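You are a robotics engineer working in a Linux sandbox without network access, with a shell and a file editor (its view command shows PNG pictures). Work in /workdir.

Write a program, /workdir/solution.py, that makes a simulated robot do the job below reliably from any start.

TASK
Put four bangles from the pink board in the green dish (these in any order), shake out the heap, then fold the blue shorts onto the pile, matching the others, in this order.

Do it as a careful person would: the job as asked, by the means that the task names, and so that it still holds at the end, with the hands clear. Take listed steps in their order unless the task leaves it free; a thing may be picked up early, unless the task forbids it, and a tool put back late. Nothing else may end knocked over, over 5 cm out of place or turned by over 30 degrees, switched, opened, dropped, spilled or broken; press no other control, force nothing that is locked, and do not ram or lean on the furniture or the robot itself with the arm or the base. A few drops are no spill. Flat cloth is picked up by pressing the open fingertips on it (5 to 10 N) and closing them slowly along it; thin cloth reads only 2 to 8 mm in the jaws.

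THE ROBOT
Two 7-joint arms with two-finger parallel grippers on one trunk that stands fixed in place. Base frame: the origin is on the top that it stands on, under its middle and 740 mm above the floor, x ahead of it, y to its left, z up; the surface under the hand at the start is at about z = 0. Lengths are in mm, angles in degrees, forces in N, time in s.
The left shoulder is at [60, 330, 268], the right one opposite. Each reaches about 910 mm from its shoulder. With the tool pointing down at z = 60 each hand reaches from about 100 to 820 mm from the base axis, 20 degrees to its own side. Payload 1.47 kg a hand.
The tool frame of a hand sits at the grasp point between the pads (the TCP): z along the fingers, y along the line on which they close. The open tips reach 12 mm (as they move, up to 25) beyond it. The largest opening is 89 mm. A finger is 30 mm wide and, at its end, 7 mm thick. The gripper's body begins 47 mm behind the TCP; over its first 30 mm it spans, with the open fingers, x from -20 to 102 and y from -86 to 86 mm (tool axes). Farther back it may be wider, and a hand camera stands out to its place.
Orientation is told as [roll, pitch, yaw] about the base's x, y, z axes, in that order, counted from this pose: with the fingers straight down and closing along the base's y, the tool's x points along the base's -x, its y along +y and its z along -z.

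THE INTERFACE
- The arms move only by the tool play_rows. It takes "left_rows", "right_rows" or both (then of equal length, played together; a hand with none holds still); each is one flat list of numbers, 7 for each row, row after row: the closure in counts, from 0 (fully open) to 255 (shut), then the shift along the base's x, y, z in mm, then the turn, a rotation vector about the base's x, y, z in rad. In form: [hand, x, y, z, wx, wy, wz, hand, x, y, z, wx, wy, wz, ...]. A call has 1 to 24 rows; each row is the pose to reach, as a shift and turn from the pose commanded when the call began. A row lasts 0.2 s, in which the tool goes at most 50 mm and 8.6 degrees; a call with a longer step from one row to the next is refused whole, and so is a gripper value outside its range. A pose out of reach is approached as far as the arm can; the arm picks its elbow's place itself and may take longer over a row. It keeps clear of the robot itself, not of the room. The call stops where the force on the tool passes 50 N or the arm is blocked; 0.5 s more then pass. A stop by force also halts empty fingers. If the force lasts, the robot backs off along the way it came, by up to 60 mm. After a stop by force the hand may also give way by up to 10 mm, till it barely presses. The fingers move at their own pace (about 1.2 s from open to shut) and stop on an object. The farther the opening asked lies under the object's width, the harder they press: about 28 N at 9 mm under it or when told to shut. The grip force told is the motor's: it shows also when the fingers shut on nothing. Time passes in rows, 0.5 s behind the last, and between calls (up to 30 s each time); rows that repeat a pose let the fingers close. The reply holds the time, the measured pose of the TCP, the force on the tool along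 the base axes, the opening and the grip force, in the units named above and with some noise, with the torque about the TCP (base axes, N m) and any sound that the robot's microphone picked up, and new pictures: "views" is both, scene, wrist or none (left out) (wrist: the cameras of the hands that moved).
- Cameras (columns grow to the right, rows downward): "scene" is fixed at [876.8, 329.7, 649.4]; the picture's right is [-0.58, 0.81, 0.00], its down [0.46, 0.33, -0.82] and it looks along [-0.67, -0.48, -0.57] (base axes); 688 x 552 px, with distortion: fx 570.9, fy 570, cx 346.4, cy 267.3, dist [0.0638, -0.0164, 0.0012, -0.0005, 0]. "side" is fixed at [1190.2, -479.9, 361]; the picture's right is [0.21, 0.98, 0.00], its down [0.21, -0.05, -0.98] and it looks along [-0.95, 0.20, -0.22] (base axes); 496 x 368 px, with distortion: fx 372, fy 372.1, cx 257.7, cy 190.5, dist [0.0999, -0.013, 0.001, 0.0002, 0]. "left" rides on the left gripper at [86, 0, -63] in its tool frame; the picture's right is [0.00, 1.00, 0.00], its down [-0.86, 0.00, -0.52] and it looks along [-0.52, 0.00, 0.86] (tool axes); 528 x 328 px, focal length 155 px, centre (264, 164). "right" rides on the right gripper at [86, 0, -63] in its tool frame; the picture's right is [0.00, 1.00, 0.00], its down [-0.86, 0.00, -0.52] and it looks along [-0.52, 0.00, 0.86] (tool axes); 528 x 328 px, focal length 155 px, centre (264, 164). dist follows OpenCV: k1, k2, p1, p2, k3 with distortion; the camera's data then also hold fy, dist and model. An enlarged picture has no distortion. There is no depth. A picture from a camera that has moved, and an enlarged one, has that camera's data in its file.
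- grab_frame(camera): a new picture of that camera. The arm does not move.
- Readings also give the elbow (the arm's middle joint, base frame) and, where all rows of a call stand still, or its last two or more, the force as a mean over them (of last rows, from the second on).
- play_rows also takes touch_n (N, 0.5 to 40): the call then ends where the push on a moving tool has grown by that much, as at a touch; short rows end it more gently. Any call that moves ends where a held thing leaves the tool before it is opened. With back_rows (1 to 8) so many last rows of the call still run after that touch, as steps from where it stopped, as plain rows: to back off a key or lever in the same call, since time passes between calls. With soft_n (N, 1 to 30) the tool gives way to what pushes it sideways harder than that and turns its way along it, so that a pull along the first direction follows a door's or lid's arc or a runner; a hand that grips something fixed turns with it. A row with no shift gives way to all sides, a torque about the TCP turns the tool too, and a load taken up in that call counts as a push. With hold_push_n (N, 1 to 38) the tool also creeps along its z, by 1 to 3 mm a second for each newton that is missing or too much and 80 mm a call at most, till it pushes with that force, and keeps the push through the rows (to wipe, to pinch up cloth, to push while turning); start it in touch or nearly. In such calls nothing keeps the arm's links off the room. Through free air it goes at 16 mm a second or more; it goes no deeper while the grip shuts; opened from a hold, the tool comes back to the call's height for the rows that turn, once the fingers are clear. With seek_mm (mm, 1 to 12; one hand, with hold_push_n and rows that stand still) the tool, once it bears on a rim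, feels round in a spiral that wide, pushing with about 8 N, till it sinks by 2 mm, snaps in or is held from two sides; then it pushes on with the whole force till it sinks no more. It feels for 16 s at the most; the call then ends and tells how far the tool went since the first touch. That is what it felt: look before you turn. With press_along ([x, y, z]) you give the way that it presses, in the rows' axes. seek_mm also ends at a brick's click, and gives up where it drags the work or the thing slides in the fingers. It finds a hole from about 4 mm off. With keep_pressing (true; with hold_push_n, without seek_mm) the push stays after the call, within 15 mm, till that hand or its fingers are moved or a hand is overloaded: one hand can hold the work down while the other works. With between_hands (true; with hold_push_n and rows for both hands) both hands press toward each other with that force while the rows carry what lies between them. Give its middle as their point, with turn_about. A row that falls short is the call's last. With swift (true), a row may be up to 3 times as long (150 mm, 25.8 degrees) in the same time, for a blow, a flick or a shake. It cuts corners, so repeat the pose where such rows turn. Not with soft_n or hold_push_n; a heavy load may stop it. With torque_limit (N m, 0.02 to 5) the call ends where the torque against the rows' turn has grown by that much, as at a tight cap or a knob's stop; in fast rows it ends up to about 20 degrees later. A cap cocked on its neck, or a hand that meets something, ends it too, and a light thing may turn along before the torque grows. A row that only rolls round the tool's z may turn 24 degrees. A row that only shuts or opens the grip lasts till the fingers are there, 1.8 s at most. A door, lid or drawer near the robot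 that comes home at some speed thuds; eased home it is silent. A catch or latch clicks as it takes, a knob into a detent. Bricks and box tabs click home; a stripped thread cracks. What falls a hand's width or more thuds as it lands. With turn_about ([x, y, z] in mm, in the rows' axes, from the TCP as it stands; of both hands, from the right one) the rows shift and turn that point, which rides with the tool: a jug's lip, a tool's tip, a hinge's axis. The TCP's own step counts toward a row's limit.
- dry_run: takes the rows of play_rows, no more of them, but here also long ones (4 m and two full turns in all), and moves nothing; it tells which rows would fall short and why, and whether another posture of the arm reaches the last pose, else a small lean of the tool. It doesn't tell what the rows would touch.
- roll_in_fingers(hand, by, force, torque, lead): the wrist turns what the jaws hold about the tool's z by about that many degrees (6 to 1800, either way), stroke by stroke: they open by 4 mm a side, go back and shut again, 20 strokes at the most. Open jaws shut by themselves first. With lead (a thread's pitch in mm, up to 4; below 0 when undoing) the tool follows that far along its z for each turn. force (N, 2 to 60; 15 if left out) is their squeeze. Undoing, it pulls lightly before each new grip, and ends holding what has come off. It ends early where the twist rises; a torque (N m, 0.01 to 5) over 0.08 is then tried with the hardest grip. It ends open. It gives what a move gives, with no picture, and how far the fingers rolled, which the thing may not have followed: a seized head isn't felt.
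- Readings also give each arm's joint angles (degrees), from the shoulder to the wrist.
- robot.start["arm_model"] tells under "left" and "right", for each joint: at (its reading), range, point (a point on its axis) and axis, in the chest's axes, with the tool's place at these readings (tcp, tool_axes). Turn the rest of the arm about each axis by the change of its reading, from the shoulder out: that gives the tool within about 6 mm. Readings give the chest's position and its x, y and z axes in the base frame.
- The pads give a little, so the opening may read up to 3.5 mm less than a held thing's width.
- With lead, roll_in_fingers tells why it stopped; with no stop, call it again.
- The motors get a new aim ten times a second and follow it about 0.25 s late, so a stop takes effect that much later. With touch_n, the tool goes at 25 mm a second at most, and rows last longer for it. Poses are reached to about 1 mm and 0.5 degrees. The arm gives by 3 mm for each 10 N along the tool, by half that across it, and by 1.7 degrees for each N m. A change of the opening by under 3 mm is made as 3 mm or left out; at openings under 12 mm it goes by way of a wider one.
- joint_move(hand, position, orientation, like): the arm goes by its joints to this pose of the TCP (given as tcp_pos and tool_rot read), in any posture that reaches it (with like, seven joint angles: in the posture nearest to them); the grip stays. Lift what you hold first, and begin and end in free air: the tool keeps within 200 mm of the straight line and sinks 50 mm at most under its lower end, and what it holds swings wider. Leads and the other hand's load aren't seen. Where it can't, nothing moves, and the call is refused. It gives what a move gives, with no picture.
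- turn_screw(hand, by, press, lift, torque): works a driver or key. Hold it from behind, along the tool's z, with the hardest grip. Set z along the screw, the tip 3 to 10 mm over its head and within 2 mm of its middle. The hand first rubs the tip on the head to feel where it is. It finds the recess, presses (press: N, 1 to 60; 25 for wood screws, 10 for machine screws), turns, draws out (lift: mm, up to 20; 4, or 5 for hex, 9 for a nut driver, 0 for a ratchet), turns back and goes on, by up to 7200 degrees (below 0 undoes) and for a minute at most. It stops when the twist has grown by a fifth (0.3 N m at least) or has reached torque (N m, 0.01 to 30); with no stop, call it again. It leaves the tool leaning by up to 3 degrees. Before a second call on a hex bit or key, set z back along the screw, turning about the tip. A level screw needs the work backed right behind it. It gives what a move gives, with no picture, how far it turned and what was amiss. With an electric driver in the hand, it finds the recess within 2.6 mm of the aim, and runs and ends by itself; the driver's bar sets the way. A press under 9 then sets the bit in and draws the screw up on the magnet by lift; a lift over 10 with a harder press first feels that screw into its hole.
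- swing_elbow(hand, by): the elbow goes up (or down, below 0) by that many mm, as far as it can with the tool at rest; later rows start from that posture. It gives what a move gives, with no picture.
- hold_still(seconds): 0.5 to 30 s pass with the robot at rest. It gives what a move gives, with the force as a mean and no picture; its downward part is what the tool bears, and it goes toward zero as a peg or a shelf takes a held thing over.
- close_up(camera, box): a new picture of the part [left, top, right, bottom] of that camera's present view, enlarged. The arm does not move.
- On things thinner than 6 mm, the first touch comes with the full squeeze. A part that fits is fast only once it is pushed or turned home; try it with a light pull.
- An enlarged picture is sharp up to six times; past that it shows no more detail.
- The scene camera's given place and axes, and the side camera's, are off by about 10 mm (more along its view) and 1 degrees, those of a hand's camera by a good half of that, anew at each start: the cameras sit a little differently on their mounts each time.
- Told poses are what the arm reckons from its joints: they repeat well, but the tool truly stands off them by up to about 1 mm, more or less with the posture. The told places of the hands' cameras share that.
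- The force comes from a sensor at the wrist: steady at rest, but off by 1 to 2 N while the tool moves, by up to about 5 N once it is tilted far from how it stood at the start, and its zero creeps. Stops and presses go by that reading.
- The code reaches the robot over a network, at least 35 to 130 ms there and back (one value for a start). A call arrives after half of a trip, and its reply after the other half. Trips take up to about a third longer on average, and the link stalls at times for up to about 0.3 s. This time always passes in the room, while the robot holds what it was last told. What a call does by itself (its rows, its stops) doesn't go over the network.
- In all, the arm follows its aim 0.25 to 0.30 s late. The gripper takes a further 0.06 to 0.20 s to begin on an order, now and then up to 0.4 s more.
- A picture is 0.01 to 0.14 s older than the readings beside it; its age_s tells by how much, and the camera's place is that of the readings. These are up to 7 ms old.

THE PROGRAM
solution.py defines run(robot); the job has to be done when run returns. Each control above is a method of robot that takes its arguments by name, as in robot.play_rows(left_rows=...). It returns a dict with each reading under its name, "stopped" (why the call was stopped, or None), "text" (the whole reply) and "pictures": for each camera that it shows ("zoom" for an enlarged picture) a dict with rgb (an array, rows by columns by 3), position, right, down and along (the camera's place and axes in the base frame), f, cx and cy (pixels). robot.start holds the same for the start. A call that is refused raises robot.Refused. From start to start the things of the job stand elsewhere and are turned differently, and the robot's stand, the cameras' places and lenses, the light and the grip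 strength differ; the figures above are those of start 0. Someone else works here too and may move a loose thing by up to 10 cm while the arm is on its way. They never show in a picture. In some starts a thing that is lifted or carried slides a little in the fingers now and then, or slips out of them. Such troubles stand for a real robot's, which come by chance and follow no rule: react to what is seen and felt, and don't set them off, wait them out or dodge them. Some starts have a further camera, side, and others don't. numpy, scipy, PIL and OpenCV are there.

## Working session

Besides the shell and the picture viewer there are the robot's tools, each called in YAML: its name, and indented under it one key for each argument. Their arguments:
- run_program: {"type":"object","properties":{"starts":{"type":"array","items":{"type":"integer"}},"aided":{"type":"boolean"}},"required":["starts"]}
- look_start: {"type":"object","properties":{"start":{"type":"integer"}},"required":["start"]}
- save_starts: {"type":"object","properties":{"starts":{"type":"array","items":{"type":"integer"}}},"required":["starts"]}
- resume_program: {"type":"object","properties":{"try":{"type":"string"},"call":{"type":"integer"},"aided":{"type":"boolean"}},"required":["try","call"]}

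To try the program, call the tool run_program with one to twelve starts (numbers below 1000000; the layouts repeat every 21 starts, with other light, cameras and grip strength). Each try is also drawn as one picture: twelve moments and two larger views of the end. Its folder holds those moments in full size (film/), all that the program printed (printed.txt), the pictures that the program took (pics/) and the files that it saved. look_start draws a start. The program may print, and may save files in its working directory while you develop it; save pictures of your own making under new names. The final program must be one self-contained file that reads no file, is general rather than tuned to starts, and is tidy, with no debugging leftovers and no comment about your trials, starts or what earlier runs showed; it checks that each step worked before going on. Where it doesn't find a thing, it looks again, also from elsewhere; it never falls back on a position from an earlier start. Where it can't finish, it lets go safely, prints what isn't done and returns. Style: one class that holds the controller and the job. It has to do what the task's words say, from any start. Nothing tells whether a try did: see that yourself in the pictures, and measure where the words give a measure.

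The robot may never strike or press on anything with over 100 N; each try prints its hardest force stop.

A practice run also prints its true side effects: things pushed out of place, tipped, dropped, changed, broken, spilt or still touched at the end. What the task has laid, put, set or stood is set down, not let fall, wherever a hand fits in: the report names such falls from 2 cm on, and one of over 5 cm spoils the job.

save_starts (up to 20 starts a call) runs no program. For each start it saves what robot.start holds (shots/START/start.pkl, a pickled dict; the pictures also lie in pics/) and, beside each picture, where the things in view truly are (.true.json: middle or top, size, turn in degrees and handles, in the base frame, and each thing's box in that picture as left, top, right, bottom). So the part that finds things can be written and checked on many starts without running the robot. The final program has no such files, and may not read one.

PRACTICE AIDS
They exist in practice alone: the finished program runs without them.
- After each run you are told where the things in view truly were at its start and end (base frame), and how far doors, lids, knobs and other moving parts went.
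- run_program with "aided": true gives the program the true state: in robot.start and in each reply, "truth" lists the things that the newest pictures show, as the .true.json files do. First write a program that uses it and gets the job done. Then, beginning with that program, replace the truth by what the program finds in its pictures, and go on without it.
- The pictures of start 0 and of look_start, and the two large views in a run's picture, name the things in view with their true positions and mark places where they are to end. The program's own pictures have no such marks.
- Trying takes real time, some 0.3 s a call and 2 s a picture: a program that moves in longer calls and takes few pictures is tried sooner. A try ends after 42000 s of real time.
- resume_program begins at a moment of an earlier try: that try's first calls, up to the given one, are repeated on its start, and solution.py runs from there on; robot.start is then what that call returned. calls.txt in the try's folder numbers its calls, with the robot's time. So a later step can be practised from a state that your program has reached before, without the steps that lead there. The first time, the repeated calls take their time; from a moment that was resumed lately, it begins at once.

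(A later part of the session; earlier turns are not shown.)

View /workdir/tmp/a.png

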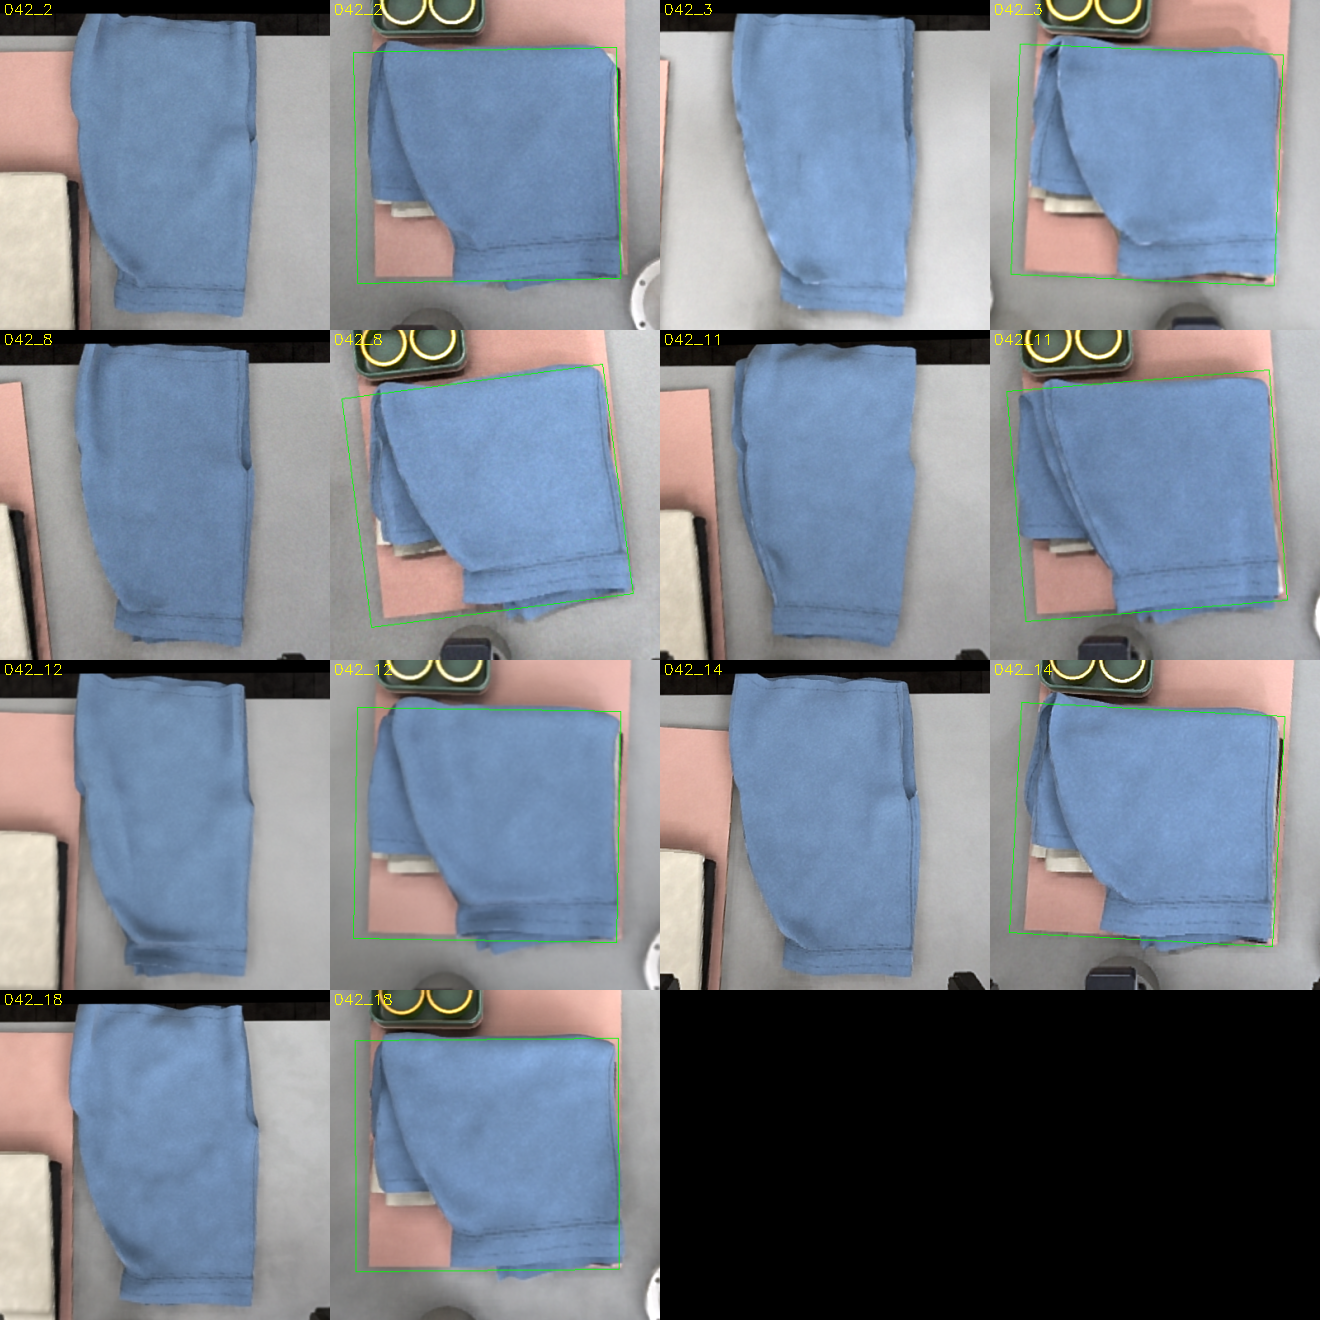

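```bash
cd /workdir && wc -l src/*.py && ls runs | tail -5
```

```text
   353 src/base.py
    89 src/dev.py
    17 src/e1.py
    22 src/e10.py
    18 src/e2.py
    19 src/e3.py
    45 src/e4.py
    52 src/e5.py
    50 src/e6.py
     8 src/e7.py
    34 src/e8.py
    23 src/e9.py
  1041 src/job.py
   893 src/job_032.py
   996 src/job_033.py
  1017 src/job_034.py
  1010 src/job_041.py
    22 src/x.py
    74 src/x_fold.py
  5783 total
042_start2
042_start3
042_start4
042_start6
042_start8
```

```bash
cd /workdir && sed -n 1,520p src/job.py
```

```text
"""Put the bangles in the dish, shake out the shorts and fold them onto the pile.

Lengths are in mm and angles in degrees, in the robot's base frame.
"""
from itertools import combinations

import cv2
import numpy as np
from scipy.ndimage import minimum_filter1d
from scipy.optimize import least_squares
from scipy.spatial.transform import Rotation

HANDS = ("left", "right")
SHOULDER = {"left": np.array([60.0, 330.0]), "right": np.array([60.0, -330.0])}
DOWN = np.diag([-1.0, 1.0, -1.0])
UP = np.array([0.0, 0.0, 1.0])
OPEN = 89.0
TABLE_FRONT = 600.0
HANGER = np.array([420.0, -420.0, 630.0])

BANGLES = 4
RING_RADIUS = 26.5
RING_HEIGHT = 14.0
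DISH_SIDE = 145.0
DISH_RIM = 30.0
PILE_TOP = 43.0
PILE_LENGTH = 280.0
PILE_WIDTH = 319.0
WAIST = 375.0
WAISTBAND = 37.0
RISE = 285.0
BITE = 40.0


def unit(angle):
    return np.array([np.cos(np.radians(angle)), np.sin(np.radians(angle)), 0.0])


def heading(vector):
    return float(np.degrees(np.arctan2(vector[1], vector[0])))


def wrap(angle, middle=0.0, period=360.0):
    return (angle - middle + period / 2) % period + middle - period / 2


def at(point, z):
    return np.array([point[0], point[1], z], float)


def apart(a, b):
    return float(np.hypot(a[0] - b[0], a[1] - b[1]))


def tool(spin, lean=0.0, toward=0.0):
    """A hand pointing down, turned by spin, its fingers then leant toward a heading."""
    tilt = Rotation.from_rotvec(unit(toward - 90) * np.radians(lean))
    return (tilt * Rotation.from_euler("z", spin, degrees=True)).as_matrix() @ DOWN


class Job:
    def __init__(self, robot):
        self.robot = robot
        self.now = robot.start
        self.opening = {hand: OPEN for hand in HANDS}
        self.mount = {hand: np.zeros(6) for hand in HANDS}
        self.white = {}
        self.dish = None
        self.stored = []
        self.pile = None

    # Readings

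    def position(self, hand):
        return np.array(self.now[hand + "_tcp_pos"], float)

    def rotation(self, hand):
        turn = Rotation.from_euler("xyz", self.now[hand + "_tool_rot"], degrees=True)
        return turn.as_matrix() @ DOWN

    def force(self, hand):
        return np.array(self.now[hand + "_force"], float)

    def gap(self, hand):
        return self.now[hand + "_finger_gap"]

    def holds(self, hand):
        return self.opening[hand] == 0 and self.gap(hand) > 0.8

    def require_hold(self, *hands):
        for hand in hands:
            if not self.holds(hand):
                raise RuntimeError(f"the {hand} hand holds nothing")

    # Motion

    @staticmethod
    def counts(opening):
        return float(np.clip(255 * (1 - opening / OPEN), 0, 255))

    @staticmethod
    def between(start, goal, step, turn):
        """Poses from start to goal, for the same hands, no more than step and turn apart."""
        spans = {hand: (goal[hand][0] - p, Rotation.from_matrix(goal[hand][1] @ r.T).as_rotvec())
                 for hand, (p, r) in start.items()}
        count = max(max(np.linalg.norm(shift) / step, np.degrees(np.linalg.norm(w)) / turn)
                    for shift, w in spans.values())
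        count = max(1, int(np.ceil(count)))
        return [{hand: (start[hand][0] + shift * k / count,
                        Rotation.from_rotvec(w * k / count).as_matrix() @ start[hand][1])
                 for hand, (shift, w) in spans.items()} for k in range(1, count + 1)]

    def poses(self, hands):
        return {hand: (self.position(hand), self.rotation(hand)) for hand in hands}

    def play(self, poses, **options):
        rows = {}
        for hand, (p0, r0) in self.poses(poses[0]).items():
            rows[hand + "_rows"] = [
                float(value) for pose in poses
                for value in (self.counts(self.opening[hand]), *(pose[hand][0] - p0),
                              *Rotation.from_matrix(pose[hand][1] @ r0.T).as_rotvec())]
        self.now = self.robot.play_rows(views="none", **rows, **options)
        return self.now["stopped"]

    def follow(self, waypoints, step=48.0, rest=0, **options):
        """Go through waypoints, each a dict of hand: (position, rotation or None).

        With touch_n, tell whether something was touched; any other stop is an error.
        """
        last = self.poses(waypoints[0])
        path = []
        for waypoint in waypoints:
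            goal = {hand: (np.array(p, float), last[hand][1] if r is None else r)
                    for hand, (p, r) in waypoint.items()}
            path += self.between(last, goal, step, 8.3)
            last = goal
        path += [last] * rest
        while path:
            bridge = self.between(self.poses(last), path[0], 49.5, 8.5)[:-1][:12]
            count = 24 - len(bridge)
            if len(bridge) == 12:
                raise RuntimeError("a pose is out of reach")
            stopped = self.play(bridge + path[:count], **options)
            if stopped and "touch_n" in options and "changed by" in stopped:
                return True
            if stopped:
                raise RuntimeError(stopped)
            path = path[count:]
        return False

    def move(self, hand, position, rotation=None, **options):
        return self.follow([{hand: (position, rotation)}], **options)

    def shift(self, hand, by, **options):
        return self.move(hand, self.position(hand) + by, **options)

    def travel(self, hand, position, spin, lean=0.0, toward=0.0, rest=1):
        """Go through free air to a pose, ending with the elbow up and the wrist unflipped."""
        rotation = tool(spin, lean, toward)
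        joints = self.now[hand + "_joint angles"]
        if abs(joints[2]) > 20 or abs(joints[4]) > 80 or joints[5] < 10 or joints[1] < -30:
            self.by_joints(hand, position, spin, rotation)
        self.follow(self.turning_way(hand, position, spin, rotation), rest=rest)
        if abs(self.now[hand + "_joint angles"][2]) > 40:
            self.by_joints(hand, position, spin, rotation)

    def by_joints(self, hand, position, spin, rotation):
        bearing = heading(np.array(position[:2]) - SHOULDER[hand])
        sign = 1 if hand == "right" else -1
        like = [sign * bearing, 0, 0, 110, 0, 70, sign * wrap(bearing + 180 - spin)]
        angles = Rotation.from_matrix(rotation @ DOWN).as_euler("xyz", degrees=True)
        try:
            self.now = self.robot.joint_move(hand=hand, position=[float(v) for v in position],
                                             orientation=angles.tolist(), like=like)
        except self.robot.Refused as refusal:
            print("going straight, as the joint move was refused:", refusal)

    def turning_way(self, hand, position, spin, rotation):
        """Waypoints to a pose which turn the hand the way round that its wrist allows."""
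        bearing = heading(self.position(hand)[:2] - SHOULDER[hand])
        present = wrap(heading(self.rotation(hand)[:, 1]) - 90, bearing + 180)
        way = [{hand: (position, rotation)}]
        if abs(spin - present) > 150:
            way.insert(0, {hand: ((self.position(hand) + position) / 2, tool((spin + present) / 2))})
        return way

    def jaws(self, hands, *openings, **options):
        row = [float(value) for opening in openings
               for value in (self.counts(opening), 0, 0, 0, 0, 0, 0)]
        self.opening.update({hand: openings[-1] for hand in hands})
        self.now = self.robot.play_rows(views="none", **{hand + "_rows": row for hand in hands},
                                        **options)

    def pinch(self, targets, opening, height=0.0, inward=0.0):
        """Press the open fingertips on cloth and gather it; targets is hand: (point, rotation).

        A hand that catches too little tries again, shifted by inward.
        """
        for _ in range(3):
            self.opening.update({hand: opening for hand in targets})
            self.follow([{hand: (at(p, height + self.ground(p) + z), r) for hand, (p, r) in targets.items()}
                         for z in (100, 56)], step=40)
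            for hand, (point, rotation) in targets.items():
                if apart(self.position(hand), point) > 12:
                    raise RuntimeError(f"the {hand} hand does not reach the cloth")
                if not self.move(hand, at(point, 4), rotation, step=10, touch_n=4):
                    raise RuntimeError(f"the {hand} hand felt no cloth")
            self.jaws(list(targets), 5.0, 0.0, hold_push_n=7, press_along=[0, 0, -1])
            targets = {hand: (p + inward, r) for hand, (p, r) in targets.items() if self.gap(hand) < 2.2}
            if not targets:
                return
            self.jaws(list(targets), 14.0)
        raise RuntimeError("the fingers catch no cloth")

    # Pictures

    def view(self, hand, around=None, size=None):
        """A picture of a hand's camera, enlarged to size mm around a point if one is given."""
        whole = self.balanced(self.robot.grab_frame(camera=hand)["pictures"][hand], hand)
        if around is None:
            return whole
        half = whole["focal"] * size / 2 / np.linalg.norm(around - whole["origin"])
        limit = np.array(whole["rgb"].shape[1::-1])
        middle = np.clip(self.pixels(whole, around), 20, limit - 20)
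        box = [*np.maximum(middle - half, 0), *np.minimum(middle + half, limit)]
        reply = self.robot.close_up(camera=hand, box=[int(v) for v in box])
        return self.balanced(reply["pictures"]["zoom"], hand)

    def balanced(self, picture, hand):
        """A picture with its camera's data, scaled so that the table is a grey of 1."""
        rgb = picture["rgb"].astype(np.float32)
        smooth = cv2.blur(rgb, (5, 5))[::4, ::4].reshape(-1, 3) + 1
        light = smooth.mean(axis=1)
        bright = light > 0.45 * np.percentile(light, 95)
        light, tints = light[bright], (smooth / light[:, None])[bright]
        white = self.white.setdefault(hand, np.median(tints, axis=0))
        grey = np.abs(tints - white).sum(axis=1) < 0.08
        if grey.mean() > 0.15:
            white, light = np.median(tints[grey], axis=0), light[grey]
        return {"rgb": rgb / (white * np.median(light)).astype(np.float32), "hand": hand,
                "origin": np.array(picture["position"], float),
                "axes": np.array([picture[k] for k in ("right", "down", "along")], float).T,
                "focal": picture["f"], "centre": np.array([picture["cx"], picture["cy"]])}

    def camera(self, view):
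        """The camera's place and axes, with what is known about its mount put right."""
        mount = self.mount[view["hand"]]
        turn = Rotation.from_rotvec(np.radians(mount[3:])).as_matrix()
        return view["origin"] + view["axes"] @ mount[:3], view["axes"] @ turn

    def pixels(self, view, points):
        origin, axes = self.camera(view)
        local = (np.asarray(points) - origin) @ axes
        return view["centre"] + view["focal"] * local[..., :2] / np.maximum(local[..., 2:], 1e-3)

    def rays(self, view, pixels):
        origin, axes = self.camera(view)
        local = (np.asarray(pixels, float) - view["centre"]) / view["focal"]
        rays = np.concatenate([local, np.ones_like(local[..., :1])], axis=-1) @ axes.T
        return origin, rays / np.linalg.norm(rays, axis=-1, keepdims=True)

    def sample(self, view, points):
        pixels = self.pixels(view, points).astype(np.float32)
        return cv2.remap(view["rgb"], pixels, None, cv2.INTER_LINEAR)

    def plan(self, view, middle, reach, z):
        """The level plane at height z, a pixel to the mm, x along the rows; and its first point."""
        first = np.array(middle[:2], float) - reach
        x, y = np.meshgrid(*(np.arange(2 * reach) + c for c in first))
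        return self.sample(view, np.stack([x, y, np.full_like(x, z)], axis=-1)), first

    @staticmethod
    def colours(image, blur=1.0):
        """Brightness, and the shares by which green exceeds blue and red."""
        red, green, blue = cv2.split(cv2.GaussianBlur(image, (0, 0), blur))
        total = red + green + blue + 0.15
        return total / 3, (green - blue) / total, (green - red) / total

    @classmethod
    def denim(cls, image):
        light, over_blue, over_red = cls.colours(image)
        return (light > 0.13) & (over_red - over_blue > 0.065) & (over_blue < -0.02)

    @staticmethod
    def border(mask, least):
        """The outline of a mask's largest patch in steps of a pixel; None if under least pixels."""
        found = cv2.findContours(mask.astype(np.uint8), cv2.RETR_EXTERNAL, cv2.CHAIN_APPROX_NONE)[0]
        largest = max(found, key=cv2.contourArea, default=None)
        if largest is None or cv2.contourArea(largest) < least:
            return None
        points = largest[:, 0].astype(float)
        points = sum(np.roll(points, k, axis=0) for k in (-1, 0, 1)) / 3
        length = np.cumsum(np.linalg.norm(points - np.roll(points, 1, axis=0), axis=1))
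        marks = np.arange(length[-1])
        return np.stack([np.interp(marks, length, p, period=length[-1]) for p in points.T], axis=1)

    @staticmethod
    def corners(outline, span, widest):
        """The indices and angles of an outline's convex corners."""
        back, ahead = ((np.roll(outline, k, axis=0) - outline)[:, :2] @ [1, 1j] for k in (span, -span))
        angles = np.angle(ahead * back.conj(), deg=True) % 360
        sharpest = angles == minimum_filter1d(angles, 2 * span + 1, mode="wrap")
        indices = np.flatnonzero(sharpest & (angles < widest))
        return indices, angles[indices]

    def overlook(self, point, height, spin=180.0, size=None):
        """Look down on a point with the right hand's camera, clear of its fingers."""
        outward = at(point, 0) - 68 * unit(spin - 180) - at(SHOULDER["right"], 0)
        place = at(SHOULDER["right"], height) + outward * max(1, 260 / np.linalg.norm(outward))
        self.opening["right"] = OPEN
        self.travel("right", place, spin, 14, spin - 180)
        return self.view("right", None if size is None else at(point, 0), size)

    # The things on the board

    def find_rings(self, view, middle, reach):
        image, first = self.plan(view, middle, reach, RING_HEIGHT)
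        light, over_blue, over_red = self.colours(image)
        gold = np.clip((over_blue - 0.045) / 0.04, 0, 1) * (light > 0.2) * (over_red < 0.01)
        gold = gold.astype(np.float32)
        wide = cv2.dilate(gold, cv2.getStructuringElement(cv2.MORPH_ELLIPSE, (9, 9)))
        offsets = [np.round(RING_RADIUS * unit(a)[:2]).astype(int) for a in range(0, 360, 15)]
        around = sum(np.roll(wide, offset, axis=(0, 1)) for offset in offsets) / len(offsets)
        radius = np.hypot(*np.mgrid[-40:41, -40:41])
        kernel = np.exp(-0.5 * ((radius - RING_RADIUS) / 5) ** 2).astype(np.float32)
        match = cv2.filter2D(gold, -1, kernel / kernel.sum())
        match *= (around > 0.75) & (cv2.blur(gold, (11, 11)) < 0.5)
        rings = []
        while match.max() > 0.15:
            row, column = np.unravel_index(match.argmax(), match.shape)
            rings.append(at(first + [column, row], RING_HEIGHT))
            cv2.circle(match, (int(column), int(row)), 36, 0, -1)
        return [ring for ring in rings
                if ring[0] < TABLE_FRONT and sum(apart(ring, other) < 53 for other in rings) < 4]

    def find_dish(self, view, middle, reach):
        """The middle of the dish's rim and the heading of a side."""
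        image, first = self.plan(view, middle, reach, DISH_RIM)
        light, over_blue, over_red = self.colours(image)
        green = ((over_red > 0.035) & (over_blue > -0.005) & (light > 0.16)).astype(np.uint8)
        green = cv2.morphologyEx(green, cv2.MORPH_OPEN, np.ones((3, 3), np.uint8))
        count, labels = cv2.connectedComponents(cv2.dilate(green, np.ones((25, 25), np.uint8)))
        for label in range(1, count):
            points = np.argwhere((labels == label) & (green > 0))[:, ::-1].astype(np.float32)
            centre, sides, angle = cv2.minAreaRect(points)
            if all(DISH_SIDE - 12 < side < DISH_SIDE + 25 for side in sides):
                return at(first + centre, DISH_RIM), wrap(angle, 0, 90)
        return None

    def find_pile(self, view, middle, reach):
        """The corner where the top garment's two folds meet, and the heading of its long edge."""
        image, first = self.plan(view, middle, reach, PILE_TOP - 5)
        light, over_blue, over_red = self.colours(image, 2.0)
        cream = (light > 0.6) & (over_blue > 0.014) & (over_red > -0.04) & (over_red < 0.01)
        cream = cv2.morphologyEx(cream.astype(np.uint8), cv2.MORPH_OPEN, np.ones((15, 15), np.uint8))
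        outline = self.border(cream, 45000)
        if outline is None:
            return None
        outline = outline + first
        angle = wrap(cv2.minAreaRect(outline.astype(np.float32))[2], 0, 90)
        for _ in range(3):
            along, across = outline @ unit(angle)[:2], outline @ unit(angle + 90)[:2]
            front, side = np.percentile(along, 95), np.percentile(across, 5)
            on_front = (along > front - 14) & (across > side + 25) & (across < side + 210)
            on_side = (across < side + 14) & (along < front - 25) & (along > front - 240)
            if min(on_front.sum(), on_side.sum()) < 90:
                return None
            slopes = (np.polyfit(along[on_side], across[on_side], 1)[0],
                      -np.polyfit(across[on_front], along[on_front], 1)[0])
            point = (np.median(along[on_front]) * unit(angle)
                     + np.median(across[on_side]) * unit(angle + 90))
            angle += np.degrees(np.mean(slopes))
        return at(point, PILE_TOP - 5), angle

    def calibrate(self, views):
        """Fit the right camera's mount so that several views agree on the things of the board."""
        marks, sightings = [], []
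        for view in views:
            things = self.find_dish(view, (450, -80), 400), self.find_pile(view, (260, 0), 340)
            for point in self.find_rings(view, (450, -120), 340) + [t[0] for t in things if t]:
                known = [k for k, mark in enumerate(marks) if np.linalg.norm(mark - point) < 30]
                if not known:
                    marks.append(point)
                sightings.append((view, known[0] if known else len(marks) - 1, self.pixels(view, point)))
        if not sightings:
            return
        marks = np.array(marks)

        def misfit(x):
            self.mount["right"], places = x[:6], x[6:].reshape(-1, 3)
            errors = [(self.pixels(view, places[k]) - pixel) / view["focal"] * 300
                      for view, k, pixel in sightings]
            return np.concatenate([*errors, x[:6] / [5, 5, 10, 0.7, 0.7, 0.7], (places - marks)[:, 2] / 3])

        start = np.concatenate([self.mount["right"], marks.ravel()])
        self.mount["right"] = least_squares(misfit, start, loss="soft_l1", f_scale=1.5, max_nfev=15).x[:6]

    # The shorts in the pictures

    def cloth_outline(self, view, middle, reach, z=8.0):
        """The outline of the shorts, which lie z above the table or the pile."""
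        image, first = self.plan(view, middle, reach, z)
        outline = self.border(self.denim(image), 4000)
        if outline is None:
            return None
        outline = np.column_stack([outline + first, np.zeros(len(outline))])
        origin = self.camera(view)[0]
        raised = outline + (at(origin, 0) - outline) * PILE_TOP / (origin[2] - z)
        return np.where(self.ground(raised)[:, None] > 0, raised, outline)

    def ground(self, points):
        """The height of the pile's top where points lie over it, and 0 elsewhere."""
        if self.pile is None:
            return np.zeros(np.shape(points)[:-1])
        corner, angle = self.pile
        along, across = ((np.asarray(points) - corner) @ unit(angle + a) for a in (180, 90))
        return PILE_TOP * ((along > -10) & (along < PILE_LENGTH + 10) & (across > -10) & (across < PILE_WIDTH))

    def band_likeness(self, view, tip, along, inward):
        """How much the cloth beside an edge looks like the waistband: stitched, and smooth else."""
        s, t = np.meshgrid(np.arange(12.0, 62.0), np.arange(5.0, WAISTBAND + 15))
        strip = self.sample(view, at(tip, 8) + s[..., None] * along + t[..., None] * inward)
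        if self.denim(strip).mean() < 0.9:
            return -2.0
        light = np.log(strip.sum(axis=2) + 0.05)
        above, line, below = light[20:-8], light[24:-4], light[28:]
        stitching = np.minimum(np.clip(above - line, -0.1, 0.1).mean(axis=1),
                               np.clip(below - line, -0.1, 0.1).mean(axis=1)).max()
        shading = np.ptp(np.percentile(cv2.medianBlur(light[:36], 5), [4, 96]))
        return min(stitching / 0.02, 1.5) - max(shading - 0.15, 0) / 0.15

    def waist_corners(self, view, outline):
        """Corners as (likeness to the waist's, tip, way of the waist, way of the side), best first."""
        found = []
        for index, angle in zip(*self.corners(outline, 18, 130)):
            for sign in (1, -1):
                around = np.roll(outline, -index, axis=0)
                waist, side = around[sign * np.arange(8, 66)], around[-sign * np.arange(8, 30)]
                along = unit(heading(waist[-15:].mean(axis=0) - waist[:15].mean(axis=0)))
                inward = np.cross(UP, along)
                inward *= np.sign((side[-1] - around[0]) @ inward)
                tip = np.median(waist @ inward) * inward + np.median(side @ along) * along
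                beside = np.array([[tip - 14 * along + 20 * inward, tip + 20 * along - 14 * inward]])
                if self.sample(view, beside).mean(axis=2).min() > 0.4:
                    likeness = (self.band_likeness(view, tip, along, inward)
                                + np.exp(-np.ptp(waist @ inward) / 5) - abs(angle - 95) / 40)
                    found.append((likeness, tip, along, inward))
        return sorted(found, key=lambda corner: -corner[0])

    def find_free_corner(self, views):
        """The waist's other corner, where the silhouettes of the hanging shorts agree on a tip."""
        top = self.position("right")
        sights = []
        for view in views:
            outline = self.border(self.denim(view["rgb"]) & (view["rgb"].mean(axis=2) < 1), 1500)
            if outline is None:
                continue
            distance = np.linalg.norm(view["origin"] - top + WAIST * UP)
            indices, angles = self.corners(outline, max(5, int(18 * view["focal"] / distance)), 140)
            tips = outline[indices]
            inside = np.all((tips > 4) & (tips < np.array(view["rgb"].shape[1::-1]) - 5), axis=1)
            if inside.any():
                sights.append((*self.rays(view, tips[inside]), np.minimum((160 - angles[inside]) / 60, 1)))
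        best, corner = 1.0, None
        for (a, first, _), (b, second, _) in combinations(sights, 2):
            for ray in first:
                for other in second:
                    s, t = np.linalg.lstsq(np.stack([ray, -other], axis=1), b - a, rcond=None)[0]
                    point = (a + s * ray + b + t * other) / 2
                    if not (WAIST - 55 < top[2] - point[2] < WAIST + 5 and 40 < apart(point, top) < 160
                            and ray @ other < 0.96):
                        continue
                    support = sum(
                        np.max(weights * np.exp(-np.sum(np.cross(rays, point - origin) ** 2, axis=1) / 250))
                        for origin, rays, weights in sights)
                    if support > best:
                        best, corner = support, point
        return corner

    @staticmethod
    def in_seam_terms(outline, waist, angle):
        """An outline in two columns: down the middle seam from the waist, and to the seam's left."""
        return (outline - waist) @ np.array([unit(angle), unit(angle + 90)]).T

    def find_seam(self, view, waist):
        """A point and the heading of the stitched line that runs forward from about the waist's middle."""
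        levels, offsets = np.arange(50.0, 250.0, 2), np.arange(-64.0, 64.0)
        best = (0.0, None, None)
        for angle in range(-22, 23):
            points = at(waist, 4) + levels[:, None, None] * unit(angle) + offsets[:, None] * unit(angle + 90)
            light = np.log(cv2.blur(self.sample(view, points).sum(axis=2), (1, 5)) + 0.05)
            darkness = np.minimum(light[:, :-8], light[:, 8:]) - light[:, 4:-4]
            score = np.clip(darkness, -0.02, 0.03).mean(axis=0)
            if score.max() > best[0]:
                best = score.max(), waist + offsets[4 + score.argmax()] * unit(angle + 90), angle
        return best[1:] if best[0] > 0.004 else None

    def measure_open(self, view):
        """The waist's middle, the seam's heading and the outline in their terms, or None."""
        outline = self.cloth_outline(view, (380, -380), 450)
        if outline is None:
            return None
        rear = np.percentile(outline[:, 0], 8)
        cut = outline[np.abs(outline[:, 0] - rear - 70) < 5, 1]
        seam = self.find_seam(view, np.array([rear, (cut.min() + cut.max()) / 2, 0])) if len(cut) else None
        if seam is None:
            return None
        waist, angle = seam
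        along, across = self.in_seam_terms(outline, waist, angle).T
        on_waist = (np.abs(across) < 50) & (along < 100)
        if on_waist.sum() < 50:
            return None
        waist = waist + np.median(along[on_waist]) * unit(angle)
        shape = self.in_seam_terms(outline, waist, angle)
        if min(self.sides(shape, 40)) < 135 or min(self.sides(shape, RISE + 50)) < 180:
            return None
        return waist, angle, shape

    @staticmethod
```

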